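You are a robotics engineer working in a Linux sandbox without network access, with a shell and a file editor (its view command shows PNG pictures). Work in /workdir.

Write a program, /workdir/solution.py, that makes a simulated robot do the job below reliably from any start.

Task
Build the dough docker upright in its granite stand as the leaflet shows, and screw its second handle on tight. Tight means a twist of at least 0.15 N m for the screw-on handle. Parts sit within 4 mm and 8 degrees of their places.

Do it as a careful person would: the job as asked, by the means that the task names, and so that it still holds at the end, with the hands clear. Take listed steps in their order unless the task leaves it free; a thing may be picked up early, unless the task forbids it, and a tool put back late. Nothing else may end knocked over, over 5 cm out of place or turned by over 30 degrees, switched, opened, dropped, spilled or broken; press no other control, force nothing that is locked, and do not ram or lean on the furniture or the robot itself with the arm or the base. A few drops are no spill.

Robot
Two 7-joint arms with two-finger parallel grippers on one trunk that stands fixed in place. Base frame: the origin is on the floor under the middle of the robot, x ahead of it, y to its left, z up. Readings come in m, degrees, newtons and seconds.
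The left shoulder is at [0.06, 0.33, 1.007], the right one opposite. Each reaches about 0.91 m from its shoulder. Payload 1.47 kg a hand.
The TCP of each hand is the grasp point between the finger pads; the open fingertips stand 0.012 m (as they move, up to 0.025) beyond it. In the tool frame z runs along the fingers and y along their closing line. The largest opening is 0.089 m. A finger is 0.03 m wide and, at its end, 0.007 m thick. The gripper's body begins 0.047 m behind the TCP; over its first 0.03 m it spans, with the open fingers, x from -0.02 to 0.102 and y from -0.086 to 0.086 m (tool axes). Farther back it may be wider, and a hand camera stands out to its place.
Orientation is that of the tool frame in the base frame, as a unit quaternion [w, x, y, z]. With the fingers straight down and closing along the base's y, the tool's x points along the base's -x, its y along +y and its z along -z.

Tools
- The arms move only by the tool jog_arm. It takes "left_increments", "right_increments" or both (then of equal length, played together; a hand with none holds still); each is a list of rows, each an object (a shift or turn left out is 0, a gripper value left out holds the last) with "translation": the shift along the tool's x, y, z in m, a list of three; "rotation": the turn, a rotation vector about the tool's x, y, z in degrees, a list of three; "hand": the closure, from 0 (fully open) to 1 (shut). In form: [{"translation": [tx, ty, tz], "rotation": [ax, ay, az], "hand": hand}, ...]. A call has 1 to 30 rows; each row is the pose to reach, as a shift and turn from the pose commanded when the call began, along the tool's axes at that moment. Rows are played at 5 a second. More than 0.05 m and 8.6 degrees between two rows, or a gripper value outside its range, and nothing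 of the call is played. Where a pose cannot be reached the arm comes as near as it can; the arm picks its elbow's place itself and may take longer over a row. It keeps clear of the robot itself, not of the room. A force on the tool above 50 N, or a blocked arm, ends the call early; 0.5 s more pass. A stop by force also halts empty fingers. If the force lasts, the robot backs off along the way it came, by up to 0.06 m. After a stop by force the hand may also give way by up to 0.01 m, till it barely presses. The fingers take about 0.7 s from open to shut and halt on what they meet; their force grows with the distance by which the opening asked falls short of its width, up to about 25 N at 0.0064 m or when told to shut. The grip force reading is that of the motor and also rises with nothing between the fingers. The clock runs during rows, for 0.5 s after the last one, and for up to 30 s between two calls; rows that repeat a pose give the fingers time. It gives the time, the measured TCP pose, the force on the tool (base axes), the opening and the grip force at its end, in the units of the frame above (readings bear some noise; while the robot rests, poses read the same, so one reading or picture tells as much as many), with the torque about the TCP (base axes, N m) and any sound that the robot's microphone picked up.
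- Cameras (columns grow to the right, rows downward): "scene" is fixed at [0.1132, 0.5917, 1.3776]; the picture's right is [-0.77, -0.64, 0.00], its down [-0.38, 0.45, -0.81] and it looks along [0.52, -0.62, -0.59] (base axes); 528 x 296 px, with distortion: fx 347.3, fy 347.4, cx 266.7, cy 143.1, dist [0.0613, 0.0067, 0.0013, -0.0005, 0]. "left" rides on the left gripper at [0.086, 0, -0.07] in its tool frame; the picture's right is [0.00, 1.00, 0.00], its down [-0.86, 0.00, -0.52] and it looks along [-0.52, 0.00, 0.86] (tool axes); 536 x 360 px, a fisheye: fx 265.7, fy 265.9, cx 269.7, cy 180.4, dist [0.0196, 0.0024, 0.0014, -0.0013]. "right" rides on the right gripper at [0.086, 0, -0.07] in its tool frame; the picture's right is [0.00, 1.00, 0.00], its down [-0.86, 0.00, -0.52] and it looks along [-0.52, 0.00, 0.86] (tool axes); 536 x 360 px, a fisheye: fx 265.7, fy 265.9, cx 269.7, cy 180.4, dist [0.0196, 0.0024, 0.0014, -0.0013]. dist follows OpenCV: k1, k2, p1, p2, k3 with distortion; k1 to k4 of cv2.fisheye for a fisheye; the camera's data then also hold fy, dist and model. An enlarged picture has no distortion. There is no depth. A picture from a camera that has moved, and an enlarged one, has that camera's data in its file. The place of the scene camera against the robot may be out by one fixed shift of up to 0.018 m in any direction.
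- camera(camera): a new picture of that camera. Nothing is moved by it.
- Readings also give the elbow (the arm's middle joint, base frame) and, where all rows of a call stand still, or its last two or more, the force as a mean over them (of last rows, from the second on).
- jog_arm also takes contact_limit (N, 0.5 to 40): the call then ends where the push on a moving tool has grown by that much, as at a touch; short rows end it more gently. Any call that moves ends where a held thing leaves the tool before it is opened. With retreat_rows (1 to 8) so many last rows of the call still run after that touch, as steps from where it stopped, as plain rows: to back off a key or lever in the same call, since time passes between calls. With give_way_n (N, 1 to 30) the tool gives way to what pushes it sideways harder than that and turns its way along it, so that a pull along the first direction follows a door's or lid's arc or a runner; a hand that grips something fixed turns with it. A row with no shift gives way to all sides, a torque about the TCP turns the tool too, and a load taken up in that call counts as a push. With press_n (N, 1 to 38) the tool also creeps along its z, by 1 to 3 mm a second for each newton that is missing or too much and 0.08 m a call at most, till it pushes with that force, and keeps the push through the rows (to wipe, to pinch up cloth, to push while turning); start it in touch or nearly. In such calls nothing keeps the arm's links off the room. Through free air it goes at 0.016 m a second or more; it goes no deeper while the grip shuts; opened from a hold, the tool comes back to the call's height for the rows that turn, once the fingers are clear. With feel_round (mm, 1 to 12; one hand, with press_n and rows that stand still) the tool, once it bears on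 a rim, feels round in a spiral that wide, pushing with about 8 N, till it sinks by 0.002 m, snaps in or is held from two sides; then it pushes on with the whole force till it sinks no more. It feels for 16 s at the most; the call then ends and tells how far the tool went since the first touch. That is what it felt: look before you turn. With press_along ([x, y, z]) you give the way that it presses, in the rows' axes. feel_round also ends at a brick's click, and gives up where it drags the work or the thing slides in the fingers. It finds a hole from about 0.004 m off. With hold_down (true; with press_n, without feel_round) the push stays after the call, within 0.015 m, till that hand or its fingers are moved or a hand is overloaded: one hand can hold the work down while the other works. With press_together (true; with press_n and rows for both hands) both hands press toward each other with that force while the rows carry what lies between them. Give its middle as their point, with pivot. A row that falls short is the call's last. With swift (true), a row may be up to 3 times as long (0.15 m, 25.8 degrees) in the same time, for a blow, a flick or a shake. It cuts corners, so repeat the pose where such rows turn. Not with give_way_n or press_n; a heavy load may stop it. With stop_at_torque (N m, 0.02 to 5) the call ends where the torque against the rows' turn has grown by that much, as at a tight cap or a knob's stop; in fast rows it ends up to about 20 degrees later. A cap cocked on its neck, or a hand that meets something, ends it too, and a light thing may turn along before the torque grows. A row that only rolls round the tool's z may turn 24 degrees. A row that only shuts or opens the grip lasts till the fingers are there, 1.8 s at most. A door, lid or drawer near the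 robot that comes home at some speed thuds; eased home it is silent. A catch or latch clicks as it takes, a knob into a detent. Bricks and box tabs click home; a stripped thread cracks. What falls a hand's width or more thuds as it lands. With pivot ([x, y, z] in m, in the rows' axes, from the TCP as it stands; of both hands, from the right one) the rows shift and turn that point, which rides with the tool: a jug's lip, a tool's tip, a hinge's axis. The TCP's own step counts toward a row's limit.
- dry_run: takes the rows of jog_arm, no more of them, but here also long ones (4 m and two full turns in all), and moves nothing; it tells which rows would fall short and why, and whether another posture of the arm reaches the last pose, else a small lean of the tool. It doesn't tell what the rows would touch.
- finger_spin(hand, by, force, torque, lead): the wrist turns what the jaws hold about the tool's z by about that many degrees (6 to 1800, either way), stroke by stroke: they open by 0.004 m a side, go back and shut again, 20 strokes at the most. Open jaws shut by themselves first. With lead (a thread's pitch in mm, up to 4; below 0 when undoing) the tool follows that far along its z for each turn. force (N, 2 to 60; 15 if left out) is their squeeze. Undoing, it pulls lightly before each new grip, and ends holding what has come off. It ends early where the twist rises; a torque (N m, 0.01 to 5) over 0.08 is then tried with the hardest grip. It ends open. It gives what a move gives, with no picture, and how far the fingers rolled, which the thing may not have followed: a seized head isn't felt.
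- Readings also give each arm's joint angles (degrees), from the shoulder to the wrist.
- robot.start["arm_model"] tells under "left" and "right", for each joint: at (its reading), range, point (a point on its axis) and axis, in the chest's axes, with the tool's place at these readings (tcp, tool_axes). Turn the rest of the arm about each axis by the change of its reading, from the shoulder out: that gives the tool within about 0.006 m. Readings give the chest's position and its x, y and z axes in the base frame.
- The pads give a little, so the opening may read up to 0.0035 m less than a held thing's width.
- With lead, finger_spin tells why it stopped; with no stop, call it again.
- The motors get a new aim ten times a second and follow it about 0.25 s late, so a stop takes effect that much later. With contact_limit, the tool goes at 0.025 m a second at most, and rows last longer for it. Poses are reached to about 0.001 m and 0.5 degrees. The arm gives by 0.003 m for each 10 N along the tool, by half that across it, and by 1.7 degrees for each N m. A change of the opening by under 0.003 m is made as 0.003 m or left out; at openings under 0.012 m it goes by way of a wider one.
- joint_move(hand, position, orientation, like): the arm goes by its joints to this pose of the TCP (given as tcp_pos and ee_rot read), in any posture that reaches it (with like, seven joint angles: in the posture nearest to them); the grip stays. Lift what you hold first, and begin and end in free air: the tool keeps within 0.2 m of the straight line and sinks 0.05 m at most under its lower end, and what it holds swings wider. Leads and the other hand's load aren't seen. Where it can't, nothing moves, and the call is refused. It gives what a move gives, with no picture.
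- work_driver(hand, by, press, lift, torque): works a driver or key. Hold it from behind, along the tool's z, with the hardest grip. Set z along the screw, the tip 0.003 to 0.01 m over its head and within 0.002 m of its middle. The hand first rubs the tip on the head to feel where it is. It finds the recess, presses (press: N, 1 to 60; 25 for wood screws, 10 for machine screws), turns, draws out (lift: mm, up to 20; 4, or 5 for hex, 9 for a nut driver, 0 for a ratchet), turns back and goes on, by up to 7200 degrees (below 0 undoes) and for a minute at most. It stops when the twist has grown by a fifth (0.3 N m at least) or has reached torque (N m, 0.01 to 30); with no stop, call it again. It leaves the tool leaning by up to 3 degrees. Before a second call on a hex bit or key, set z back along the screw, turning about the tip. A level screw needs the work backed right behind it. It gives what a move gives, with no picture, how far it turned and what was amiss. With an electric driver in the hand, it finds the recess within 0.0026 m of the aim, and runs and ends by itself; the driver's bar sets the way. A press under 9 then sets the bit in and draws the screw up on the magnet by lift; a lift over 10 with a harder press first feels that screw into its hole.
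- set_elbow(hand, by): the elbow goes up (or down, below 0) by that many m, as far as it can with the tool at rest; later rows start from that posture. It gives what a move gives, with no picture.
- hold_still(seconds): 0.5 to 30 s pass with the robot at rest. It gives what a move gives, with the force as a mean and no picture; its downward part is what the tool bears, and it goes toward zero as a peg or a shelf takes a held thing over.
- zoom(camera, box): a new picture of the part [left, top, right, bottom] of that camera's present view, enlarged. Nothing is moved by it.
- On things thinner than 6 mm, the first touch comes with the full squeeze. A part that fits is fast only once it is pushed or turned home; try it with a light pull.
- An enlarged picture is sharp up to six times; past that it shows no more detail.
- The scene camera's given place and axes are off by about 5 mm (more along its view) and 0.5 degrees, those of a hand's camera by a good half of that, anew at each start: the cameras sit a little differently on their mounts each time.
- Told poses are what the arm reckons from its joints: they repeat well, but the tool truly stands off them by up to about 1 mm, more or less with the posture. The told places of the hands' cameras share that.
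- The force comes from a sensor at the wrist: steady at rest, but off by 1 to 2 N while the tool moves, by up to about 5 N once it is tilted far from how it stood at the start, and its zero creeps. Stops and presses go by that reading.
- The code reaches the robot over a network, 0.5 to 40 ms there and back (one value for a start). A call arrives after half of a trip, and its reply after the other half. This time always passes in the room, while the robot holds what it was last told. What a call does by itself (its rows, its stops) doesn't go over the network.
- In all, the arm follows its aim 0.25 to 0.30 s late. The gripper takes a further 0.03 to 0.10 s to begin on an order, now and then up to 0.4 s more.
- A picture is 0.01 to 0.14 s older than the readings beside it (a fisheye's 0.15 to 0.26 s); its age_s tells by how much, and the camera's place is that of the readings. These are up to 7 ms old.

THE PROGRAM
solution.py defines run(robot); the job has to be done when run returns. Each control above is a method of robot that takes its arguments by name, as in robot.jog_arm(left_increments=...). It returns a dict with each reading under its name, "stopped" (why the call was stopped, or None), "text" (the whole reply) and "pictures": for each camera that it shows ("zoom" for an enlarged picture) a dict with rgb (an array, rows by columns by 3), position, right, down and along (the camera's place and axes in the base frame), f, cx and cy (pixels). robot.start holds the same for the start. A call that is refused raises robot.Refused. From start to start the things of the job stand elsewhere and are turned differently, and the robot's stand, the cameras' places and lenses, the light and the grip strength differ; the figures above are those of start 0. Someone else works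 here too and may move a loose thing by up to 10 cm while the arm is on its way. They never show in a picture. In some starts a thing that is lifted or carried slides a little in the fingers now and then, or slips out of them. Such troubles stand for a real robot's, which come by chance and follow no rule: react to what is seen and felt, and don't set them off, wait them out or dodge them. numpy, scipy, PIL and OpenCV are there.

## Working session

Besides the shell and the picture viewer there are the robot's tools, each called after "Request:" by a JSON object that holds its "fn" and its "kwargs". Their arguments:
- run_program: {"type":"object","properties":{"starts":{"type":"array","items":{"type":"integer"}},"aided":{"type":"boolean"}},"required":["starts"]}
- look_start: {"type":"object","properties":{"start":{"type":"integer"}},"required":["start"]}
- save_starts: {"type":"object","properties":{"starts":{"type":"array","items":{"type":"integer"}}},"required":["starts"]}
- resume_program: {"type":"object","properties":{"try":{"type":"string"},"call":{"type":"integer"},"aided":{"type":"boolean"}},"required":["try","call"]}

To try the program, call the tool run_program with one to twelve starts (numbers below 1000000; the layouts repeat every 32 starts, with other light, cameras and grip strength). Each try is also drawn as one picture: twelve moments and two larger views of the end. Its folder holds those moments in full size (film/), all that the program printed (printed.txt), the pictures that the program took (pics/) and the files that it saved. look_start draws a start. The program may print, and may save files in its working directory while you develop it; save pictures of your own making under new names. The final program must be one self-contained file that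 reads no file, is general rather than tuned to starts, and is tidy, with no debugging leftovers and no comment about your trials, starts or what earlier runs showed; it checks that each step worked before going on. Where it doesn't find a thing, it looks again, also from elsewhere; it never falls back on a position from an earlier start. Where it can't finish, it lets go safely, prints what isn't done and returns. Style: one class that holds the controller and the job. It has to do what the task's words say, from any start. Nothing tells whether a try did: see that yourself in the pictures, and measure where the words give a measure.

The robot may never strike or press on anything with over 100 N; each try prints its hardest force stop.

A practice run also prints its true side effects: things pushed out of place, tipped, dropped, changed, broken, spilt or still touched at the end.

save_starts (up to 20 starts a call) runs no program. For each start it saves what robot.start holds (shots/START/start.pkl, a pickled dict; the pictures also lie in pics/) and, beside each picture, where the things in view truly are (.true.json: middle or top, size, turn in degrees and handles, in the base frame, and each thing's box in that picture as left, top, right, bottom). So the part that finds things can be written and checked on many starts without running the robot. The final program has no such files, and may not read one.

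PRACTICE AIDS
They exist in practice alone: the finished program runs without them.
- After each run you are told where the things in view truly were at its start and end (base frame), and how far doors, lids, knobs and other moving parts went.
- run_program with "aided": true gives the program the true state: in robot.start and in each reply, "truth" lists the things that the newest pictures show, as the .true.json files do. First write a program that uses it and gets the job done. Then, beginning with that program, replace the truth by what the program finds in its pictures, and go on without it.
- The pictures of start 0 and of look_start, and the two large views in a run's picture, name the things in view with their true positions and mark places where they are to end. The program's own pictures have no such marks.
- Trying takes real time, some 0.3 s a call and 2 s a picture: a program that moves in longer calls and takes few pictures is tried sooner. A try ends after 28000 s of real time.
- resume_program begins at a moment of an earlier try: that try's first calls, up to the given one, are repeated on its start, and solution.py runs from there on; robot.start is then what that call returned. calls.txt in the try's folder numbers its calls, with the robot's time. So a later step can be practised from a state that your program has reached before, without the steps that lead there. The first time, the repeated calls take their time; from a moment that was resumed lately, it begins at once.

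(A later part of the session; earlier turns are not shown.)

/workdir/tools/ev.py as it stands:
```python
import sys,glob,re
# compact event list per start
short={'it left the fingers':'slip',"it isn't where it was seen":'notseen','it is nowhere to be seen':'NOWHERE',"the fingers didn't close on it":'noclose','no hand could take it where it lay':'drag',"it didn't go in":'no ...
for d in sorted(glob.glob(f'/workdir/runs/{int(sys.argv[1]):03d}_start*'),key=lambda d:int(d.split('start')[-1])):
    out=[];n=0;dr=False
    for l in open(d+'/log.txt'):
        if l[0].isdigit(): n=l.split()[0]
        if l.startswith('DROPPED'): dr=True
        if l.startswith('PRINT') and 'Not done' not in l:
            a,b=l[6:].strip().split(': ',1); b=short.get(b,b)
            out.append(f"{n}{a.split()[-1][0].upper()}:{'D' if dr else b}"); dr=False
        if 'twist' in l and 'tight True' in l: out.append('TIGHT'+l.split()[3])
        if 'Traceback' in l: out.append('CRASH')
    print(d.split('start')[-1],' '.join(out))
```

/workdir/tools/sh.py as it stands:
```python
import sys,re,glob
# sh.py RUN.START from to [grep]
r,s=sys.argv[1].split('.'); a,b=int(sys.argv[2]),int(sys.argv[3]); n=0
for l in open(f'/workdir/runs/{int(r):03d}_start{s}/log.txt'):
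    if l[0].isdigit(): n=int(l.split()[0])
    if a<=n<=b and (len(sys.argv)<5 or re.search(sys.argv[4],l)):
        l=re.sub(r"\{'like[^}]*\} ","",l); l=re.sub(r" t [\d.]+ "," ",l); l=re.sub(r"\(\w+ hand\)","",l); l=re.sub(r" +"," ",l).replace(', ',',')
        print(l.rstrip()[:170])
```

Request:
{"fn": "run_program", "kwargs": {"starts": [70,102,99,47,105,106,97,98,101,109,110,103], "aided": true}}

```text
start 70: the program ran to its end; ended at 1270 s after 621 calls; force stops 0; side effects: none; picture: runs/024_start70/film.png
truly, at the start (base frame, m): granite stand middle [0.587, 0.05, 0.761], turned 127.0 degrees; docker axle middle [0.656, -0.522, 0.821], turned -85.0 degrees; spiked wheel middle [0.387, 0.189, 0.752], turned 176.0 degrees; red spacer middle [0.476, -0.243, 0.752], turned 4.0 degrees; spiked wheel middle [0.423, 0.276, 0.752], turned 31.0 degrees; red spacer middle [0.55, -0.291, 0.752], turned -137.0 degrees; spiked wheel middle [0.418, 0.433, 0.752], turned -58.0 degrees; red spacer middle [0.523, -0.182, 0.75], turned 58.0 degrees; spiked wheel middle [0.527, 0.21, 0.752], turned -137.0 degrees; red spacer middle [0.573, -0.438, 0.752], turned -36.0 degrees; spiked wheel middle [0.54, 0.315, 0.752], turned -90.0 degrees; red spacer middle [0.601, -0.297, 0.752], turned 173.0 degrees; spiked wheel middle [0.561, 0.385, 0.752], turned 2.0 degrees; red spacer middle [0.508, -0.355, 0.752], turned -50.0 degrees; spiked wheel middle [0.656, 0.325, 0.752], turned 180.0 degrees; steel collar middle [0.371, -0.319, 0.75], turned -141.0 degrees
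truly, at the end (base frame, m): granite stand middle [0.587, 0.05, 0.761], turned 127.0 degrees; docker axle middle [0.587, 0.05, 0.853], turned 33.0 degrees; spiked wheel middle [0.587, 0.05, 0.934], turned 179.0 degrees; spiked wheel middle [0.587, 0.05, 0.899], turned 91.0 degrees; red spacer middle [0.587, 0.049, 0.872], turned -28.0 degrees; spiked wheel middle [0.586, 0.05, 0.916], turned -28.0 degrees; red spacer middle [0.587, 0.05, 0.925], turned 33.0 degrees; spiked wheel middle [0.587, 0.05, 0.827], turned -89.0 degrees; red spacer middle [0.587, 0.05, 0.89], turned 86.0 degrees; spiked wheel middle [0.587, 0.049, 0.881], turned 121.0 degrees; red spacer middle [0.587, 0.049, 0.854], turned -75.0 degrees; spiked wheel middle [0.587, 0.05, 0.863], turned 30.0 degrees; red spacer middle [0.587, 0.05, 0.907], turned 63.0 degrees; spiked wheel middle [0.587, 0.05, 0.845], turned -148.0 degrees; steel collar middle [0.587, 0.05, 0.943], turned -47.0 degrees; screw-on handle middle [0.587, 0.05, 0.985], turned -116.0 degrees

start 102: the program ran to its end; ended at 1547 s after 740 calls; force stops 0; side effects: none; picture: runs/024_start102/film.png
truly, at the start (base frame, m): granite stand middle [0.587, 0.049, 0.761], turned 127.0 degrees; docker axle middle [0.656, -0.523, 0.821], turned -85.0 degrees; spiked wheel middle [0.387, 0.189, 0.752], turned 176.0 degrees; red spacer middle [0.476, -0.243, 0.752], turned 4.0 degrees; spiked wheel middle [0.423, 0.276, 0.752], turned 31.0 degrees; red spacer middle [0.55, -0.291, 0.752], turned -137.0 degrees; spiked wheel middle [0.418, 0.433, 0.752], turned -59.0 degrees; red spacer middle [0.522, -0.182, 0.75], turned 58.0 degrees; spiked wheel middle [0.527, 0.21, 0.752], turned -137.0 degrees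; red spacer middle [0.573, -0.438, 0.752], turned -36.0 degrees; spiked wheel middle [0.54, 0.315, 0.752], turned -90.0 degrees; red spacer middle [0.601, -0.297, 0.752], turned 173.0 degrees; spiked wheel middle [0.561, 0.385, 0.752], turned 2.0 degrees; red spacer middle [0.508, -0.356, 0.752], turned -50.0 degrees; spiked wheel middle [0.656, 0.325, 0.752], turned 180.0 degrees; steel collar middle [0.371, -0.319, 0.75], turned -141.0 degrees
truly, at the end (base frame, m): granite stand middle [0.587, 0.049, 0.761], turned 127.0 degrees; docker axle middle [0.587, 0.049, 0.853], turned -57.0 degrees; spiked wheel middle [0.587, 0.05, 0.934], turned -146.0 degrees; spiked wheel middle [0.587, 0.05, 0.899], turned -22.0 degrees; red spacer middle [0.587, 0.05, 0.872], turned 168.0 degrees; spiked wheel middle [0.587, 0.05, 0.916], turned -26.0 degrees; red spacer middle [0.587, 0.05, 0.925], turned 7.0 degrees; spiked wheel middle [0.587, 0.049, 0.827], turned -95.0 degrees; spiked wheel middle [0.587, 0.05, 0.881], turned 65.0 degrees; red spacer middle [0.587, 0.05, 0.907], turned 137.0 degrees; spiked wheel middle [0.587, 0.049, 0.863], turned 42.0 degrees; red spacer middle [0.587, 0.049, 0.89], turned -83.0 degrees; spiked wheel middle [0.587, 0.05, 0.845], turned -142.0 degrees; steel collar middle [0.587, 0.049, 0.943], turned -40.0 degrees; screw-on handle middle [0.587, 0.049, 0.985], turned -117.0 degrees; parts board middle [0.539, -0.317, 0.759], turned -90.0 degrees

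start 99: the program ran to its end; ended at 1480 s after 729 calls; force stops 0; side effects: none; picture: runs/024_start99/film.png
truly, at the start (base frame, m): granite stand middle [0.705, -0.113, 0.761], turned -120.0 degrees; docker axle middle [0.893, -0.352, 0.845], turned 176.0 degrees; spiked wheel middle [0.525, 0.153, 0.751], turned -76.0 degrees; red spacer middle [0.552, -0.465, 0.752], turned 117.0 degrees; spiked wheel middle [0.621, 0.307, 0.752], turned -131.0 degrees; red spacer middle [0.538, -0.403, 0.752], turned 33.0 degrees; spiked wheel middle [0.525, 0.333, 0.751], turned -50.0 degrees; red spacer middle [0.678, -0.541, 0.752], turned -117.0 degrees; spiked wheel middle [0.702, 0.097, 0.752], turned -79.0 degrees; red spacer middle [0.689, -0.279, 0.75], turned -70.0 degrees; spiked wheel middle [0.733, 0.198, 0.752], turned 13.0 degrees; red spacer middle [0.641, -0.371, 0.752], turned 83.0 degrees; spiked wheel middle [0.747, 0.312, 0.752], turned 3.0 degrees; red spacer middle [0.634, -0.468, 0.752], turned -169.0 degrees; spiked wheel middle [0.828, 0.17, 0.752], turned -165.0 degrees; steel collar middle [0.545, -0.55, 0.751], turned -173.0 degrees
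truly, at the end (base frame, m): granite stand middle [0.705, -0.113, 0.761], turned -120.0 degrees; docker axle middle [0.705, -0.113, 0.853], turned -123.0 degrees; spiked wheel middle [0.705, -0.113, 0.899], turned 148.0 degrees; spiked wheel middle [0.705, -0.114, 0.827], turned -92.0 degrees; spiked wheel middle [0.705, -0.114, 0.934], turned 58.0 degrees; spiked wheel middle [0.705, -0.113, 0.881], turned -93.0 degrees; spiked wheel middle [0.705, -0.113, 0.845], turned -63.0 degrees; red spacer middle [0.704, -0.113, 0.925], turned 138.0 degrees; spiked wheel middle [0.705, -0.113, 0.863], turned 29.0 degrees; spiked wheel middle [0.705, -0.113, 0.916], turned -122.0 degrees; steel collar middle [0.705, -0.113, 0.943], turned -120.0 degrees; screw-on handle middle [0.705, -0.113, 0.985], turned -137.0 degrees; parts board middle [0.69, -0.415, 0.759], turned -90.0 degrees

start 47: the program ran to its end; ended at 1395 s after 818 calls; force stops 0; side effects: none; picture: runs/024_start47/film.png
truly, at the start (base frame, m): granite stand middle [0.729, 0.024, 0.761], turned -1.0 degrees; docker axle middle [0.82, -0.31, 0.845], turned -102.0 degrees; spiked wheel middle [0.527, 0.203, 0.752], turned 90.0 degrees; red spacer middle [0.582, -0.326, 0.752], turned -76.0 degrees; spiked wheel middle [0.49, 0.309, 0.752], turned -14.0 degrees; red spacer middle [0.473, -0.255, 0.75], turned -107.0 degrees; spiked wheel middle [0.567, 0.397, 0.752], turned -86.0 degrees; red spacer middle [0.529, -0.428, 0.752], turned -73.0 degrees; spiked wheel middle [0.644, 0.177, 0.75], turned -119.0 degrees; red spacer middle [0.486, -0.202, 0.752], turned -1.0 degrees; spiked wheel middle [0.703, 0.309, 0.752], turned -5.0 degrees; red spacer middle [0.694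, -0.264, 0.752], turned 151.0 degrees; spiked wheel middle [0.688, 0.42, 0.752], turned -21.0 degrees; red spacer middle [0.691, -0.349, 0.752], turned 119.0 degrees; spiked wheel middle [0.727, 0.197, 0.752], turned 9.0 degrees; steel collar middle [0.627, -0.394, 0.752], turned -120.0 degrees
truly, at the end (base frame, m): granite stand middle [0.729, 0.025, 0.761], turned -1.0 degrees; docker axle middle [0.729, 0.024, 0.853], turned -94.0 degrees; spiked wheel middle [0.729, 0.025, 0.863], turned 176.0 degrees; red spacer middle [0.73, 0.025, 0.872], turned 32.0 degrees; spiked wheel middle [0.728, 0.025, 0.899], turned 57.0 degrees; red spacer middle [0.729, 0.025, 0.836], turned -129.0 degrees; spiked wheel middle [0.729, 0.025, 0.916], turned -31.0 degrees; red spacer middle [0.729, 0.025, 0.925], turned -122.0 degrees; spiked wheel middle [0.729, 0.025, 0.934], turned -92.0 degrees; red spacer middle [0.729, 0.024, 0.854], turned -13.0 degrees; spiked wheel middle [0.729, 0.025, 0.827], turned 32.0 degrees; red spacer middle [0.729, 0.024, 0.907], turned -100.0 degrees; spiked wheel middle [0.729, 0.025, 0.881], turned -95.0 degrees; red spacer middle [0.729, 0.025, 0.89], turned -167.0 degrees; spiked wheel middle [0.729, 0.025, 0.845], turned -32.0 degrees; steel collar middle [0.729, 0.025, 0.943], turned -157.0 degrees

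start 105: the program ran to its end; ended at 1416 s after 692 calls; force stops 0; side effects: none; picture: runs/024_start105/film.png
truly, at the start (base frame, m): granite stand middle [0.688, 0.095, 0.761], turned 144.0 degrees; docker axle middle [0.801, -0.009, 0.758], turned -85.0 degrees; spiked wheel middle [0.596, 0.249, 0.752], turned -180.0 degrees; red spacer middle [0.584, -0.215, 0.752], turned 56.0 degrees; spiked wheel middle [0.528, 0.354, 0.752], turned 92.0 degrees; red spacer middle [0.736, -0.313, 0.752], turned -27.0 degrees; spiked wheel middle [0.55, 0.462, 0.752], turned 129.0 degrees; red spacer middle [0.586, -0.292, 0.752], turned 160.0 degrees; spiked wheel middle [0.708, 0.275, 0.752], turned -97.0 degrees; red spacer middle [0.523, -0.207, 0.75], turned 57.0 degrees; spiked wheel middle [0.673, 0.351, 0.752], turned -93.0 degrees; red spacer middle [0.649, -0.323, 0.752], turned -113.0 degrees; spiked wheel middle [0.706, 0.47, 0.752], turned 177.0 degrees; red spacer middle [0.727, -0.255, 0.752], turned 43.0 degrees; spiked wheel middle [0.786, 0.445, 0.752], turned -141.0 degrees; steel collar middle [0.688, -0.4, 0.751], turned -100.0 degrees
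truly, at the end (base frame, m): granite stand middle [0.688, 0.095, 0.761], turned 144.0 degrees; docker axle middle [0.688, 0.095, 0.853], turned -129.0 degrees; spiked wheel middle [0.689, 0.095, 0.863], turned 80.0 degrees; red spacer middle [0.689, 0.095, 0.907], turned 78.0 degrees; spiked wheel middle [0.689, 0.095, 0.899], turned 141.0 degrees; red spacer middle [0.689, 0.095, 0.925], turned 29.0 degrees; spiked wheel middle [0.689, 0.095, 0.916], turned 172.0 degrees; red spacer middle [0.688, 0.095, 0.872], turned -101.0 degrees; spiked wheel middle [0.688, 0.095, 0.827], turned -73.0 degrees; red spacer middle [0.688, 0.095, 0.836], turned 174.0 degrees; spiked wheel middle [0.689, 0.095, 0.845], turned 177.0 degrees; red spacer middle [0.688, 0.095, 0.854], turned -17.0 degrees; spiked wheel middle [0.689, 0.095, 0.881], turned 78.0 degrees; red spacer middle [0.688, 0.095, 0.89], turned 118.0 degrees; spiked wheel middle [0.688, 0.095, 0.934], turned -159.0 degrees; steel collar middle [0.689, 0.095, 0.943], turned -15.0 degrees

start 106: the program ran to its end; ended at 1093 s after 557 calls; force stops 0; side effects: none; picture: runs/024_start106/film.png
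truly, at the start (base frame, m): granite stand middle [0.607, -0.047, 0.761], turned 30.0 degrees; docker axle middle [0.687, -0.521, 0.82], turned 90.0 degrees; spiked wheel middle [0.485, 0.244, 0.752], turned -91.0 degrees; red spacer middle [0.587, -0.453, 0.75], turned 160.0 degrees; spiked wheel middle [0.432, 0.332, 0.752], turned 60.0 degrees; red spacer middle [0.552, -0.182, 0.751], turned 132.0 degrees; spiked wheel middle [0.556, 0.417, 0.752], turned 125.0 degrees; red spacer middle [0.437, -0.399, 0.752], turned 119.0 degrees; spiked wheel middle [0.609, 0.24, 0.752], turned -149.0 degrees; red spacer middle [0.509, -0.403, 0.752], turned -173.0 degrees; spiked wheel middle [0.6, 0.327, 0.752], turned -110.0 degrees; red spacer middle [0.636, -0.245, 0.752], turned -12.0 degrees; spiked wheel middle [0.651, 0.417, 0.752], turned -82.0 degrees; red spacer middle [0.624, -0.349, 0.752], turned -132.0 degrees; spiked wheel middle [0.698, 0.329, 0.752], turned 64.0 degrees; steel collar middle [0.433, -0.335, 0.752], turned -169.0 degrees
truly, at the end (base frame, m): granite stand middle [0.607, -0.047, 0.761], turned 30.0 degrees; docker axle middle [0.607, -0.047, 0.853], turned -64.0 degrees; spiked wheel middle [0.607, -0.048, 0.881], turned 149.0 degrees; red spacer middle [0.607, -0.047, 0.925], turned -138.0 degrees; spiked wheel middle [0.607, -0.047, 0.916], turned -4.0 degrees; spiked wheel middle [0.607, -0.047, 0.899], turned 147.0 degrees; red spacer middle [0.607, -0.047, 0.907], turned 76.0 degrees; spiked wheel middle [0.607, -0.047, 0.827], turned -125.0 degrees; spiked wheel middle [0.607, -0.047, 0.934], turned -95.0 degrees; red spacer middle [0.607, -0.047, 0.89], turned -66.0 degrees; spiked wheel middle [0.607, -0.047, 0.863], turned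 143.0 degrees; spiked wheel middle [0.607, -0.047, 0.845], turned -32.0 degrees; steel collar middle [0.607, -0.047, 0.943], turned 136.0 degrees; screw-on handle middle [0.607, -0.047, 0.985], turned 72.0 degrees; parts board middle [0.586, 0.33, 0.744], turned -91.0 degrees; parts board middle [0.59, -0.315, 0.759], turned -90.0 degrees

start 97: the program ran to its end; ended at 1416 s after 732 calls; force stops 0; side effects: none; picture: runs/024_start97/film.png
truly, at the start (base frame, m): granite stand middle [0.642, 0.01, 0.761], turned 27.0 degrees; docker axle middle [0.725, -0.256, 0.853], turned 148.0 degrees; spiked wheel middle [0.455, 0.217, 0.752], turned 129.0 degrees; red spacer middle [0.605, -0.303, 0.752], turned -101.0 degrees; spiked wheel middle [0.49, 0.315, 0.752], turned -90.0 degrees; red spacer middle [0.449, -0.309, 0.752], turned 28.0 degrees; spiked wheel middle [0.424, 0.406, 0.751], turned -20.0 degrees; red spacer middle [0.506, -0.4, 0.752], turned -63.0 degrees; spiked wheel middle [0.55, 0.207, 0.752], turned -57.0 degrees; red spacer middle [0.591, -0.451, 0.75], turned 97.0 degrees; spiked wheel middle [0.566, 0.309, 0.752], turned 167.0 degrees; red spacer middle [0.634, -0.205, 0.752], turned -120.0 degrees; spiked wheel middle [0.524, 0.434, 0.752], turned 49.0 degrees; red spacer middle [0.595, -0.4, 0.752], turned 44.0 degrees; spiked wheel middle [0.67, 0.377, 0.752], turned -32.0 degrees; steel collar middle [0.433, -0.395, 0.752], turned -134.0 degrees
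truly, at the end (base frame, m): granite stand middle [0.642, 0.01, 0.761], turned 27.0 degrees; docker axle middle [0.642, 0.01, 0.853], turned -156.0 degrees; spiked wheel middle [0.642, 0.01, 0.899], turned -157.0 degrees; spiked wheel middle [0.641, 0.01, 0.845], turned 174.0 degrees; red spacer middle [0.642, 0.01, 0.872], turned 53.0 degrees; spiked wheel middle [0.642, 0.01, 0.934], turned -128.0 degrees; red spacer middle [0.643, 0.01, 0.89], turned 51.0 degrees; spiked wheel middle [0.642, 0.009, 0.827], turned -158.0 degrees; red spacer middle [0.642, 0.01, 0.925], turned 160.0 degrees; spiked wheel middle [0.642, 0.01, 0.881], turned -126.0 degrees; red spacer middle [0.642, 0.009, 0.907], turned -175.0 degrees; spiked wheel middle [0.642, 0.01, 0.916], turned -67.0 degrees; spiked wheel middle [0.642, 0.01, 0.863], turned -130.0 degrees; steel collar middle [0.642, 0.01, 0.943], turned -179.0 degrees; screw-on handle middle [0.642, 0.01, 0.985], turned -140.0 degrees; parts board middle [0.59, 0.315, 0.744], turned -90.0 degrees

start 98: the program ran to its end; ended at 1104 s after 576 calls; force stops 0; side effects: none; picture: runs/024_start98/film.png
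truly, at the start (base frame, m): granite stand middle [0.596, -0.088, 0.761], turned 72.0 degrees; docker axle middle [0.776, -0.398, 0.845], turned -115.0 degrees; spiked wheel middle [0.44, 0.187, 0.752], turned -57.0 degrees; red spacer middle [0.544, -0.368, 0.752], turned -178.0 degrees; spiked wheel middle [0.444, 0.294, 0.752], turned -30.0 degrees; red spacer middle [0.637, -0.352, 0.752], turned -36.0 degrees; spiked wheel middle [0.451, 0.394, 0.752], turned 138.0 degrees; red spacer middle [0.423, -0.466, 0.75], turned -82.0 degrees; spiked wheel middle [0.545, 0.185, 0.752], turned -179.0 degrees; red spacer middle [0.471, -0.383, 0.752], turned 171.0 degrees; spiked wheel middle [0.546, 0.267, 0.752], turned 21.0 degrees; red spacer middle [0.552, -0.247, 0.752], turned -51.0 degrees; spiked wheel middle [0.556, 0.401, 0.752], turned 11.0 degrees; red spacer middle [0.522, -0.466, 0.752], turned 45.0 degrees; spiked wheel middle [0.719, 0.222, 0.752], turned -130.0 degrees; steel collar middle [0.47, -0.239, 0.752], turned 4.0 degrees
truly, at the end (base frame, m): granite stand middle [0.596, -0.088, 0.761], turned 72.0 degrees; docker axle middle [0.596, -0.088, 0.853], turned -111.0 degrees; spiked wheel middle [0.595, -0.088, 0.934], turned 10.0 degrees; red spacer middle [0.596, -0.088, 0.854], turned 139.0 degrees; spiked wheel middle [0.596, -0.088, 0.881], turned -52.0 degrees; red spacer middle [0.596, -0.088, 0.907], turned 57.0 degrees; spiked wheel middle [0.596, -0.089, 0.916], turned 10.0 degrees; red spacer middle [0.596, -0.088, 0.836], turned -90.0 degrees; spiked wheel middle [0.595, -0.088, 0.827], turned 69.0 degrees; red spacer middle [0.596, -0.088, 0.89], turned -69.0 degrees; spiked wheel middle [0.596, -0.088, 0.845], turned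 72.0 degrees; red spacer middle [0.596, -0.089, 0.925], turned -119.0 degrees; spiked wheel middle [0.596, -0.088, 0.899], turned -109.0 degrees; red spacer middle [0.596, -0.088, 0.872], turned 6.0 degrees; spiked wheel middle [0.595, -0.088, 0.863], turned 158.0 degrees; steel collar middle [0.596, -0.088, 0.943], turned 103.0 degrees

start 101: the program ran to its end; ended at 1028 s after 536 calls; force stops 0; side effects: none; picture: runs/024_start101/film.png
truly, at the start (base frame, m): granite stand middle [0.628, 0.057, 0.761], turned -56.0 degrees; docker axle middle [0.71, -0.196, 0.853], turned 98.0 degrees; spiked wheel middle [0.513, 0.236, 0.751], turned 92.0 degrees; red spacer middle [0.497, -0.344, 0.752], turned -93.0 degrees; spiked wheel middle [0.495, 0.362, 0.752], turned -112.0 degrees; red spacer middle [0.601, -0.208, 0.752], turned -28.0 degrees; spiked wheel middle [0.572, 0.483, 0.752], turned -26.0 degrees; red spacer middle [0.502, -0.389, 0.752], turned 93.0 degrees; spiked wheel middle [0.631, 0.255, 0.752], turned -110.0 degrees; red spacer middle [0.638, -0.399, 0.752], turned -54.0 degrees; spiked wheel middle [0.608, 0.392, 0.752], turned 63.0 degrees; red spacer middle [0.52, -0.134, 0.75], turned 125.0 degrees; spiked wheel middle [0.692, 0.479, 0.752], turned 142.0 degrees; red spacer middle [0.676, -0.297, 0.752], turned -72.0 degrees; spiked wheel middle [0.733, 0.342, 0.752], turned -144.0 degrees; steel collar middle [0.655, -0.226, 0.752], turned 78.0 degrees
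truly, at the end (base frame, m): granite stand middle [0.628, 0.057, 0.761], turned -56.0 degrees; docker axle middle [0.628, 0.057, 0.853], turned 121.0 degrees; spiked wheel middle [0.628, 0.057, 0.916], turned -179.0 degrees; red spacer middle [0.628, 0.058, 0.872], turned -152.0 degrees; spiked wheel middle [0.628, 0.057, 0.881], turned 152.0 degrees; red spacer middle [0.627, 0.057, 0.925], turned 64.0 degrees; spiked wheel middle [0.628, 0.057, 0.934], turned 32.0 degrees; red spacer middle [0.628, 0.057, 0.89], turned -146.0 degrees; spiked wheel middle [0.628, 0.058, 0.827], turned -177.0 degrees; red spacer middle [0.627, 0.057, 0.854], turned 57.0 degrees; spiked wheel middle [0.627, 0.057, 0.845], turned -18.0 degrees; red spacer middle [0.627, 0.057, 0.836], turned 64.0 degrees; spiked wheel middle [0.628, 0.058, 0.899], turned 62.0 degrees; red spacer middle [0.628, 0.058, 0.907], turned 14.0 degrees; spiked wheel middle [0.628, 0.057, 0.863], turned -118.0 degrees; steel collar middle [0.627, 0.057, 0.943], turned 158.0 degrees

start 109: the program ran to its end; ended at 3196 s after 1182 calls; force stops 0; side effects: docker wheel on the floor; picture: runs/024_start109/film.png
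truly, at the start (base frame, m): granite stand middle [0.641, -0.038, 0.761], turned 93.0 degrees; docker axle middle [0.799, -0.307, 0.845], turned 119.0 degrees; spiked wheel middle [0.424, 0.19, 0.751], turned -90.0 degrees; red spacer middle [0.643, -0.35, 0.752], turned 75.0 degrees; spiked wheel middle [0.428, 0.333, 0.752], turned 1.0 degrees; red spacer middle [0.422, -0.179, 0.744], turned 127.0 degrees; spiked wheel middle [0.439, 0.416, 0.752], turned 1.0 degrees; red spacer middle [0.558, -0.204, 0.751], turned -168.0 degrees; spiked wheel middle [0.544, 0.2, 0.752], turned -52.0 degrees; red spacer middle [0.615, -0.198, 0.75], turned 66.0 degrees; spiked wheel middle [0.561, 0.358, 0.752], turned 179.0 degrees; red spacer middle [0.476, -0.246, 0.752], turned 18.0 degrees; spiked wheel middle [0.622, 0.443, 0.752], turned 83.0 degrees; red spacer middle [0.622, -0.301, 0.752], turned 177.0 degrees; spiked wheel middle [0.715, 0.372, 0.752], turned 34.0 degrees; steel collar middle [0.453, -0.418, 0.752], turned -98.0 degrees
truly, at the end (base frame, m): granite stand middle [0.641, -0.038, 0.761], turned 93.0 degrees; docker axle middle [0.641, -0.038, 0.853], turned -177.0 degrees; spiked wheel middle [0.641, -0.038, 0.881], turned 119.0 degrees; red spacer middle [0.641, -0.037, 0.926], turned 180.0 degrees; spiked wheel middle [0.641, -0.038, 0.917], turned 2.0 degrees; spiked wheel middle [0.641, -0.038, 0.899], turned 32.0 degrees; spiked wheel middle [0.641, -0.038, 0.863], turned 33.0 degrees; spiked wheel middle [0.642, -0.038, 0.845], turned -152.0 degrees; red spacer middle [0.642, -0.038, 0.908], turned 146.0 degrees; spiked wheel middle [0.642, -0.038, 0.827], turned 63.0 degrees; steel collar middle [0.453, -0.418, 0.752], turned -98.0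 degrees; screw-on handle middle [0.675, -0.263, 0.762], turned 68.0 degrees; parts board middle [0.578, -0.337, 0.759], turned -89.0 degrees; parts board middle [0.59, 0.315, 0.744], turned -90.0 degrees
1181 Not done (gave up on the spiked wheel). Still to go on: spiked wheel, steel collar, screw-on handle.
1181 Not done: the screw-on handle isn't screwed down tight.

start 110: the program ran to its end; ended at 4617 s after 1945 calls; force stops 0; side effects: none; picture: runs/024_start110/film.png
truly, at the start (base frame, m): granite stand middle [0.644, -0.178, 0.761], turned -125.0 degrees; docker axle middle [0.793, -0.575, 0.853], turned 81.0 degrees; spiked wheel middle [0.53, 0.057, 0.752], turned -88.0 degrees; red spacer middle [0.545, -0.325, 0.749], turned 40.0 degrees; spiked wheel middle [0.544, 0.147, 0.752], turned -142.0 degrees; red spacer middle [0.539, -0.403, 0.752], turned -154.0 degrees; spiked wheel middle [0.48, 0.249, 0.752], turned 68.0 degrees; red spacer middle [0.643, -0.452, 0.752], turned -128.0 degrees; spiked wheel middle [0.631, 0.043, 0.752], turned -31.0 degrees; red spacer middle [0.478, -0.543, 0.752], turned -25.0 degrees; spiked wheel middle [0.681, 0.14, 0.752], turned 137.0 degrees; red spacer middle [0.68, -0.598, 0.751], turned -7.0 degrees; spiked wheel middle [0.65, 0.237, 0.752], turned -154.0 degrees; red spacer middle [0.574, -0.475, 0.752], turned -66.0 degrees; spiked wheel middle [0.781, 0.171, 0.752], turned 142.0 degrees; steel collar middle [0.562, -0.593, 0.752], turned 137.0 degrees
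truly, at the end (base frame, m): granite stand middle [0.644, -0.178, 0.761], turned -125.0 degrees; docker axle middle [0.644, -0.178, 0.853], turned 141.0 degrees; spiked wheel middle [0.645, -0.178, 0.863], turned -87.0 degrees; spiked wheel middle [0.645, -0.178, 0.934], turned -128.0 degrees; spiked wheel middle [0.645, -0.178, 0.916], turned -68.0 degrees; spiked wheel middle [0.645, -0.178, 0.845], turned 17.0 degrees; spiked wheel middle [0.645, -0.178, 0.827], turned -161.0 degrees; red spacer middle [0.645, -0.178, 0.925], turned 55.0 degrees; spiked wheel middle [0.644, -0.178, 0.899], turned -41.0 degrees; spiked wheel middle [0.645, -0.178, 0.881], turned 172.0 degrees; steel collar middle [0.645, -0.178, 0.943], turned 91.0 degrees; screw-on handle middle [0.644, -0.178, 0.985], turned -173.0 degrees; parts board middle [0.64, -0.465, 0.759], turned -90.0 degrees

start 103: the program ran to its end; ended at 1347 s after 634 calls; force stops 0; side effects: none; picture: runs/024_start103/film.png
truly, at the start (base frame, m): granite stand middle [0.532, 0.075, 0.761], turned 90.0 degrees; docker axle middle [0.644, -0.143, 0.853], turned -45.0 degrees; spiked wheel middle [0.386, 0.246, 0.752], turned -177.0 degrees; red spacer middle [0.382, -0.271, 0.752], turned 143.0 degrees; spiked wheel middle [0.403, 0.356, 0.752], turned -122.0 degrees; red spacer middle [0.518, -0.187, 0.752], turned -16.0 degrees; spiked wheel middle [0.376, 0.478, 0.751], turned 104.0 degrees; red spacer middle [0.584, -0.163, 0.752], turned -34.0 degrees; spiked wheel middle [0.521, 0.23, 0.751], turned -44.0 degrees; red spacer middle [0.577, -0.251, 0.752], turned -4.0 degrees; spiked wheel middle [0.544, 0.332, 0.752], turned -134.0 degrees; red spacer middle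 [0.438, -0.341, 0.752], turned -180.0 degrees; spiked wheel middle [0.523, 0.481, 0.752], turned 3.0 degrees; red spacer middle [0.376, -0.189, 0.752], turned 87.0 degrees; spiked wheel middle [0.641, 0.318, 0.752], turned 151.0 degrees; steel collar middle [0.494, -0.402, 0.744], turned 151.0 degrees
truly, at the end (base frame, m): granite stand middle [0.532, 0.075, 0.761], turned 90.0 degrees; docker axle middle [0.533, 0.075, 0.853], turned -90.0 degrees; spiked wheel middle [0.532, 0.075, 0.881], turned -152.0 degrees; spiked wheel middle [0.532, 0.075, 0.899], turned -150.0 degrees; spiked wheel middle [0.533, 0.075, 0.934], turned -89.0 degrees; red spacer middle [0.532, 0.075, 0.925], turned -79.0 degrees; spiked wheel middle [0.532, 0.075, 0.916], turned 60.0 degrees; red spacer middle [0.533, 0.074, 0.89], turned -46.0 degrees; spiked wheel middle [0.533, 0.075, 0.845], turned -64.0 degrees; red spacer middle [0.533, 0.075, 0.907], turned -43.0 degrees; spiked wheel middle [0.532, 0.075, 0.863], turned 61.0 degrees; red spacer middle [0.533, 0.075, 0.854], turned 60.0 degrees; spiked wheel middle [0.532, 0.075, 0.827], turned -152.0 degrees; steel collar middle [0.532, 0.074, 0.943], turned -74.0 degrees; screw-on handle middle [0.492, -0.014, 0.754], turned 102.0 degrees; parts board middle [0.54, 0.365, 0.744], turned -90.0 degrees
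608 Not done (gave up on the screw-on handle). Still to go on: screw-on handle.
608 Not done: the screw-on handle isn't screwed down tight.
```

```bash
cd /workdir; python tools/ev.py 024 2>&1 | cut -c1-900
```

```text
47 305S:gone 424H:slip 465H:no free way for the arm TIGHT0.50
70 49A:no free way for the arm 50A:no free way for the arm 51A:no free way for the arm 52A:no free way for the arm 53A:no free way for the arm 54A:no free way for the arm 55A:no free way for the arm 56A:no free way for the arm 57A:no free way for the arm 58A:no free way for the arm 59A:no free way for the arm 60A:no free way for the arm 61A:no free way for the arm 62A:no free way for the arm 63A:no free way for the arm 64A:no free way for the arm 65A:no free way for the arm 66A:no free way for the arm 67A:no free way for the arm 68A:no free way for the arm 244W:slip TIGHT0.57
97 65W:noclose 365W:noclose 495H:nothread 510H:nothread 525H:nothread 540H:nothread 555H:nothread 570H:nothread 585H:nothread TIGHT0.62
98 66W:noclose TIGHT0.80
99 43A:slip 120S:noclose 312W:noclose 348W:slip 361W:NOTPLACED 484W:slip TIGHT0.88
101 TIGHT0.60
102 49A:no free way for the arm 50A:no free way for the arm 51A:no free way for the arm 52A:no free way for the arm 53A:no free way for the arm 54A:no free way for the arm 55A:no free way for the arm 56A:no free way for the arm 57A:no free way for the arm 58A:no free way for the arm 80A:slip 180W:slip 301W:noclose 336W:slip 519C:notseen TIGHT0.83
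103 374H:gone 416H:no free way for the arm 425H:no free way for the arm 432H:no free way for the arm 439H:no free way for the arm 446H:no free way for the arm 453H:no free way for the arm 461H:no free way for the arm 468H:no free way for the arm 475H:no free way for the arm 482H:no free way for the arm 489H:no free way for the arm 496H:no free way for the arm 503H:no free way for the arm 510H:no free way for the arm 517H:no free way for the arm 524H:no free way for the arm 531H:no free way for the arm 538H:no free way for the arm 545H:no free way for the arm 552H:no free way for the arm 559H:no free way for the arm 566H:no free way for the arm 573H:no free way for the arm 580H:no free way for the arm 587H:no free way for the arm 594H:no free way for the arm 601H:no free way for the arm 608H:no free way for the arm 614W:no free way for the arm 621W:no free way for the arm 628W:no free way
105 41A:drag 80A:noin 86A:noin 107A:slip 469H:drag 532H:no free way for the arm 541H:no free way for the arm TIGHT0.64
106 243W:slip TIGHT0.68
109 67W:slip 280W:slip 394W:notseen 592W:NOWHERE 782W:NOWHERE 981W:NOWHERE 1181W:NOWHERE
110 65W:slip 100W:noclose 133W:slip 166W:slip 200W:slip 277W:noclose 310W:noclose 343W:noclose 377W:noclose 456W:noclose 489W:noclose 522W:noclose 561W:slip 620W:noclose 653W:noclose 730W:noclose 763W:noclose 797W:noclose 832W:noclose 867W:noclose 947W:noclose 980W:noclose 1015W:noclose 1050W:noclose 1084W:noclose 1138S:slip 1195W:noclose 1230W:noclose 1266W:slip 1299W:noclose 1333W:noclose 1367W:noclose 1401W:noclose 1435W:noclose 1469W:noclose 1502W:slip 1536W:noclose 1570W:noclose 1605W:noclose 1639W:noclose 1673W:noclose 1707W:noclose 1791H:no free way for the arm TIGHT0.82
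```

```bash
cd /workdir; grep -e "settled spiked" -e "'hand': 0.53" -e "plan_pick spiked" -e PRINT -e "contact_limit': 5" runs/024_start110/log.txt | sed -E "s/.*settled spiked wheel (\[.*\]) sup ([0-9.]+) tilt ([0-9.]+).*ERR (\[.*\]) T([0-9]+).*/\1 s\2 \3~T\5 E\4/; s/^([0-9]+) jog_arm .*t [0-9.]+ \[.*, (.*)\] q .* w ([0-9.]+) F \[.*, (.*)\] Tz.*/(\1 z\2 w\3 F\4)/; s/.*plan_pick spiked wheel w 0.055 (.).* tilt ([0-9]+) at (\[.*\]).*/ \1 t\2 \3/; s/PRINT spiked wheel: (.*)/\1@/" | tr -s ' ' | tr '\n' ' ' | tr '@' '\n' | cut -c1-330 | head -14
```

```text
(41 z0.941 w0.0359 F0.2) [0.6496 0.2362 0.7525] s0.89 0.0~T0 E[-0.4 -0.8 0.5]  l t25 [-0.0005 -0.0008 0.0275] [0.6498 0.236 0.7525] s0.92 0.0~T0 E[-0.2 -1. 0.5] (62 z0.7756 w0.0699 F-0.4) (63 z0.7755 w0.0561 F-0.1) it left the fingers
 [0.4802 0.2491 0.7525] s0.86 0.0~T0 E[0.2 0.1 0.5]  r t15 [ 0.0005 -0.0001 0.0264] [0.4776 0.2493 0.7525] s0.75 0.0~T0 E[-2.4 0.3 0.5] (98 z0.7737 w0.0695 F0.3) (99 z0.7797 w0.0416 F0.5) the fingers didn't close on it
 [0.5304 0.0566 0.7525] s0.88 0.0~T0 E[ 0.4 -0.4 0.5]  r t15 [-0.0005 0.0001 0.0264] [0.5291 0.0564 0.7525] s0.78 0.0~T0 E[-0.9 -0.6 0.5] (131 z0.7744 w0.0695 F0.0) (132 z0.7744 w0.0544 F0.8) it left the fingers
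 [0.5287 0.0595 0.7525] s0.89 0.0~T0 E[ 0.7 -0.5 0.5]  r t15 [-0.0003 0.0003 0.0264] [0.5274 0.0596 0.7525] s0.82 0.0~T0 E[-0.6 -0.4 0.5] (164 z0.7742 w0.0699 F0.2) (165 z0.7746 w0.0544 F0.6) it left the fingers
 [0.5443 0.1462 0.7525] s0.89 0.0~T0 E[ 0.3 -0.8 0.5]  r t15 [-0.0001 0.0005 0.0264] [0.5425 0.1465 0.7525] s0.79 0.0~T0 E[-1.5 -0.5 0.5] (197 z0.7739 w0.0695 F-0.2) (198 z0.7745 w0.0544 F0.0) it left the fingers
 [0.6814 0.1393 0.7525] s0.90 0.0~T0 E[ 0.4 -0.7 0.5]  l t25 [0. 0.001 0.0275] [0.6811 0.1395 0.7525] s0.91 0.0~T0 E[ 0.1 -0.5 0.5] (230 z0.7758 w0.0699 F0.2) (231 z0.776 w0.0561 F0.7) (251 z0.7721 w0.0451 F-0.1) [0.484 0.2544 0.7525] s0.88 0.0~T0 E[0. 0.4 0.5]  r t15 [-0.0003 -0.0003 0.0264] [0.4822 0.2542 0.7525] s0.74 0.0~T0 
 [0.4845 0.2567 0.7525] s0.86 0.0~T0 E[ 0.5 -0.3 0.5]  r t15 [-0.0003 -0.0003 0.0264] [0.4825 0.2572 0.7525] s0.75 0.0~T0 E[-1.5 0.2 0.5] (308 z0.775 w0.0699 F-0.2) (309 z0.7787 w0.042 F3.8) the fingers didn't close on it
 [0.5121 0.0619 0.7525] s0.89 0.0~T0 E[ 0.1 -0.1 0.5]  r t15 [ 0.0003 -0.0003 0.0264] [0.5089 0.0617 0.7525] s0.80 0.0~T0 E[-3.1 -0.3 0.5] (341 z0.7751 w0.0699 F-0.2) (342 z0.7808 w0.042 F1.6) the fingers didn't close on it
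 [0.5193 0.0716 0.7525] s0.87 0.0~T0 E[-0.7 -0.4 0.5]  r t10 [-0.0008 0.0031 0.0255] [0.5185 0.0717 0.7525] s0.79 0.0~T0 E[-1.5 -0.3 0.5] (375 z0.7736 w0.0699 F-0.3) (376 z0.7783 w0.042 F-0.3) the fingers didn't close on it
 [0.6286 0.0431 0.7525] s0.85 0.0~T0 E[-2.4 0.1 0.5]  r t15 [-0.0003 0.0003 0.0264] [0.6299 0.042 0.7525] s0.79 0.0~T0 E[-1.1 -1. 0.5] (408 z0.7741 w0.0699 F-0.2) (409 z0.7744 w0.0544 F0.3) (431 z0.7772 w0.0447 F-0.2) [0.4873 0.2589 0.7525] s0.88 0.0~T0 E[ 0.3 -0.1 0.5]  r t15 [-0.0003 -0.0003 0.0264] [0.4852 0.2594 0.7525] s0.7
 [0.4893 0.2615 0.7525] s0.86 0.0~T0 E[ 0.3 -0.5 0.5]  r t15 [-0.0005 -0.0001 0.0264] [0.4877 0.2612 0.7525] s0.76 0.0~T0 E[-1.3 -0.8 0.5] (487 z0.7744 w0.0699 F0.0) (488 z0.7801 w0.0437 F6.2) the fingers didn't close on it
 [0.5214 0.075 0.7525] s0.89 0.0~T0 E[-0.6 0. 0.5]  r t10 [-0.0008 -0.0031 0.0255] [0.5193 0.0759 0.7525] s0.76 0.0~T0 E[-2.7 0.9 0.5] (520 z0.7735 w0.0699 F-0.2) (521 z0.7807 w0.0389 F2.6) the fingers didn't close on it
 [0.53 0.0768 0.7525] s0.89 0.0~T0 E[ 0. -0.2 0.5]  r t15 [-0.0003 0.0003 0.0264] [0.5289 0.0756 0.7525] s0.79 0.0~T0 E[-1.1 -1.4 0.5] (554 z0.7747 w0.0695 F-0.3) (555 z0.7747 w0.0544 F0.1) it left the fingers
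 (594 z0.7732 w0.0443 F-0.3) [0.4943 0.2554 0.7525] s0.88 0.0~T0 E[ 0.3 -0.6 0.5]  r t15 [-0.0003 -0.0003 0.0264] [0.4924 0.2561 0.7525] s0.73 0.0~T0 E[-1.6 0.1 0.5] (618 z0.7746 w0.0695 F-0.2) (619 z0.7812 w0.0399 F7.4) the fingers didn't close on it
```

```bash
cd /workdir; python tools/sh.py 24.70 44 71 | grep -v PRINT | cut -c1-190 | head -24; echo; python tools/sh.py 24.103 400 433 | grep -v PRINT | cut -c1-190 | head -50
```

```text
44 jog_arm r {'n': 2} [0.6547,-0.5087,0.8883] q [-7,30,-2,94,-35,56,101] w 0.0096 F [-0.1,-0.4,-1.7] Tz -0.02
 > plan_delivery final True cost 0.27 place [0.5867 0.0489 0.748 ] q [ 34. 28. 0. 158. -2. -81. -0.] cpu 0.2
45 joint_move REFUSED joint_move was refused: it found no way there; nothing moved
46 joint_move REFUSED joint_move was refused: it found no way there; nothing moved
47 joint_move REFUSED joint_move was refused: it found no way there; nothing moved
48 joint_move r [0.7173,-0.2717,1.0675] q [61,67,-90,122,-19,-62,79] w 0.0096 F [0.4,-0.1,-1.0] Tz 0.0
49 joint_move REFUSED joint_move was refused: it found no way there; nothing moved
50 jog_arm r {'n': 2} [0.7178,-0.2723,1.1201] q [63,61,-95,118,-28,-59,82] w 0.0096 F [-0.2,0.0,-1.0] Tz -0.02
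 > plan_delivery final True cost 0.34 place [0.5867 0.0489 0.748 ] q [ 34. 28. 0. 158. -2. -81. -0.] cpu 0.2
51 jog_arm r {'n': 1} [0.7179,-0.2725,1.1202] q [63,61,-95,118,-28,-59,82] w 0.0096 F [0.1,-0.3,-0.9] Tz 0.03
 > plan_delivery final True cost 0.98 place [0.5867 0.0489 0.748 ] q [ 34. 28. 0. 158. -2. -81. -0.] cpu 0.2
52 jog_arm r {'n': 1} [0.7179,-0.2724,1.1202] q [63,61,-95,118,-28,-59,82] w 0.0096 F [-0.1,-0.2,-0.7] Tz 0.01
 > plan_delivery final True cost 1.14 place [0.5867 0.0489 0.748 ] q [ 34. 28. 0. 158. -2. -81. -0.] cpu 0.1
53 jog_arm r {'n': 1} [0.7179,-0.2724,1.1203] q [63,61,-95,118,-28,-59,82] w 0.0096 F [-0.1,-0.2,-0.9] Tz 0.01
 > plan_delivery final True cost 0.82 place [0.5867 0.0489 0.748 ] q [ 34. 28. 0. 158. -2. -81. -0.] cpu 0.1
54 jog_arm r {'n': 1} [0.7179,-0.2725,1.1202] q [63,61,-95,118,-28,-59,82] w 0.0096 F [-0.1,-0.1,-0.6] Tz -0.02
 > plan_delivery final True cost 1.06 place [0.5867 0.0489 0.748 ] q [ 34. 28. 0. 158. -2. -81. -0.] cpu 0.2
55 jog_arm r {'n': 1} [0.7179,-0.2725,1.1202] q [63,61,-95,118,-28,-59,82] w 0.0096 F [0.2,-0.1,-1.0] Tz 0.0
 > plan_delivery final True cost 1.11 place [0.5867 0.0489 0.748 ] q [ 34. 28. 0. 158. -2. -81. -0.] cpu 0.2
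56 jog_arm r {'n': 1} [0.7179,-0.2725,1.1203] q [63,61,-95,118,-28,-59,82] w 0.0096 F [0.1,-0.1,-1.0] Tz -0.01
 > plan_delivery final False cost 1.33 place [0.4189 0.0838 0.74 ] q [ 39. 30. -0. 146. -22. -72. 1.] cpu 0.6
57 jog_arm r {'n': 1} [0.7179,-0.2725,1.1202] q [63,61,-95,118,-28,-59,82] w 0.0096 F [0.0,-0.3,-0.7] Tz 0.01
 > plan_delivery final False cost 1.22 place [0.4589 0.1238 0.74 ] q [ 39. 35. -0. 135. -22. -65. 4.] cpu 0.6
58 jog_arm r {'n': 1} [0.7179,-0.2725,1.1203] q [63,61,-95,118,-28,-59,82] w 0.0096 F [0.2,-0.3,-0.8] Tz 0.01

400 joint_move r [0.46,-0.3691,1.1204] q [-6,-26,0,122,2,70,-7] w 0.0888 F [1.1,0.3,-0.8] Tz -0.01
401 joint_move l [0.6566,-0.2069,0.8191] q [45,60,0,64,-53,29,-109] w 0.0888 F [1.3,1.1,1.9] Tz -0.11
402 hold_still l {} [0.6563,-0.2078,0.8191] q [45,60,0,64,-53,29,-109] w 0.0888 F [1.47,0.75,1.96] Tz -0.1
403 zoom left {'box': [214,111,321,218]}
 best_fit screw-on handle [ 0.7233 -0.2212 0.7559] sup 0.75 tilt 84.9 hd -126.4
 settled screw-on handle [ 0.7215 -0.2221 0.7569] sup 0.44 tilt 85.1 hd -172.6
404 jog_arm l {'n': 1,'hand': 0.48} [0.6564,-0.2075,0.819] q [44,60,0,64,-53,28,-109] w 0.046 F [1.4,0.4,2.2] Tz -0.06
405 jog_arm l {'n': 2} [0.6746,-0.2121,0.7961] q [44,66,0,56,-54,27,-109] w 0.046 F [1.0,0.5,2.1] Tz -0.07
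406 jog_arm l {'contact_limit': 5,'n': 8} [0.6958,-0.2155,0.7745] q [43,76,2,43,-51,30,-115] w 0.046 F [1.3,0.9,2.0] Tz -0.11
407 jog_arm l {'n': 1,'hand': 0.85} [0.6953,-0.2162,0.7751] q [43,76,2,43,-51,30,-115] w 0.026 F [0.9,0.5,2.8] Tz -0.11
408 jog_arm l {'n': 2} [0.6807,-0.2121,0.8321] q [43,64,2,56,-52,30,-114] w 0.026 F [1.7,0.6,1.5] Tz -0.08
 > plan_delivery final True cost 0.28 place [0.5316 0.0744 0.9585] q [ 17. -17. 0. 135. 44. 39. -73.] cpu 0.3
409 joint_move REFUSED joint_move was refused: it found no way there; nothing moved
410 joint_move REFUSED joint_move was refused: it found no way there; nothing moved
411 joint_move REFUSED joint_move was refused: it found no way there; nothing moved
412 joint_move l [0.6809,-0.2119,0.9098] q [44,56,1,57,-44,34,-121] w 0.026 F [1.6,0.9,1.4] Tz -0.12
413 joint_move REFUSED joint_move was refused: it found no way there; nothing moved
414 joint_move l [0.6307,-0.2104,1.0669] q [48,40,2,60,-37,47,-129] w 0.026 F [1.2,0.5,0.9] Tz -0.08
415 joint_move REFUSED joint_move was refused: it found no way there; nothing moved
416 joint_move REFUSED joint_move was refused: it found no way there; nothing moved
417 jog_arm l {'n': 2} [0.6309,-0.2117,1.1202] q [48,43,3,48,-34,56,-135] w 0.026 F [1.3,0.7,1.7] Tz -0.09
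 > plan_delivery final True cost 0.31 place [0.5316 0.0744 0.9585] q [ 17. -17. 0. 135. 44. 39. -73.] cpu 0.2
418 joint_move REFUSED joint_move was refused: it found no way there; nothing moved
419 joint_move REFUSED joint_move was refused: it found no way there; nothing moved
420 joint_move l [0.5976,-0.1775,1.1628] q [50,34,1,53,-28,63,-140] w 0.026 F [1.9,0.9,0.4] Tz -0.1
421 joint_move REFUSED joint_move was refused: it found no way there; nothing moved
422 joint_move REFUSED joint_move was refused: it found no way there; nothing moved
423 joint_move REFUSED joint_move was refused: it found no way there; nothing moved
424 joint_move l [0.5857,-0.1619,1.1187] q [51,48,1,30,-26,85,-151] w 0.026 F [0.6,0.5,1.2] Tz -0.03
425 joint_move REFUSED joint_move was refused: it found no way there; nothing moved
426 jog_arm l {'n': 1} [0.5858,-0.162,1.1199] q [51,49,1,29,-26,86,-151] w 0.026 F [0.9,0.3,1.0] Tz 0.0
 > plan_delivery final True cost 0.91 place [0.5316 0.0744 0.9585] q [ 17. -17. 0. 135. 44. 39. -73.] cpu 0.2
427 joint_move REFUSED joint_move was refused: it found no way there; nothing moved
428 joint_move REFUSED joint_move was refused: it found no way there; nothing moved
429 joint_move REFUSED joint_move was refused: it found no way there; nothing moved
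430 joint_move REFUSED joint_move was refused: it found no way there; nothing moved
431 joint_move REFUSED joint_move was refused: it found no way there; nothing moved
432 joint_move REFUSED joint_move was refused: it found no way there; nothing moved
433 jog_arm l {'n': 1} [0.5858,-0.1619,1.1202] q [51,49,1,28,-26,86,-151] w 0.026 F [0.6,0.1,0.7] Tz 0.0
 > plan_delivery final True cost 0.69 place [0.5316 0.0744 0.9585] q [ 39. -18. 0. 137. -43. 36. 69.] cpu 0.3
```

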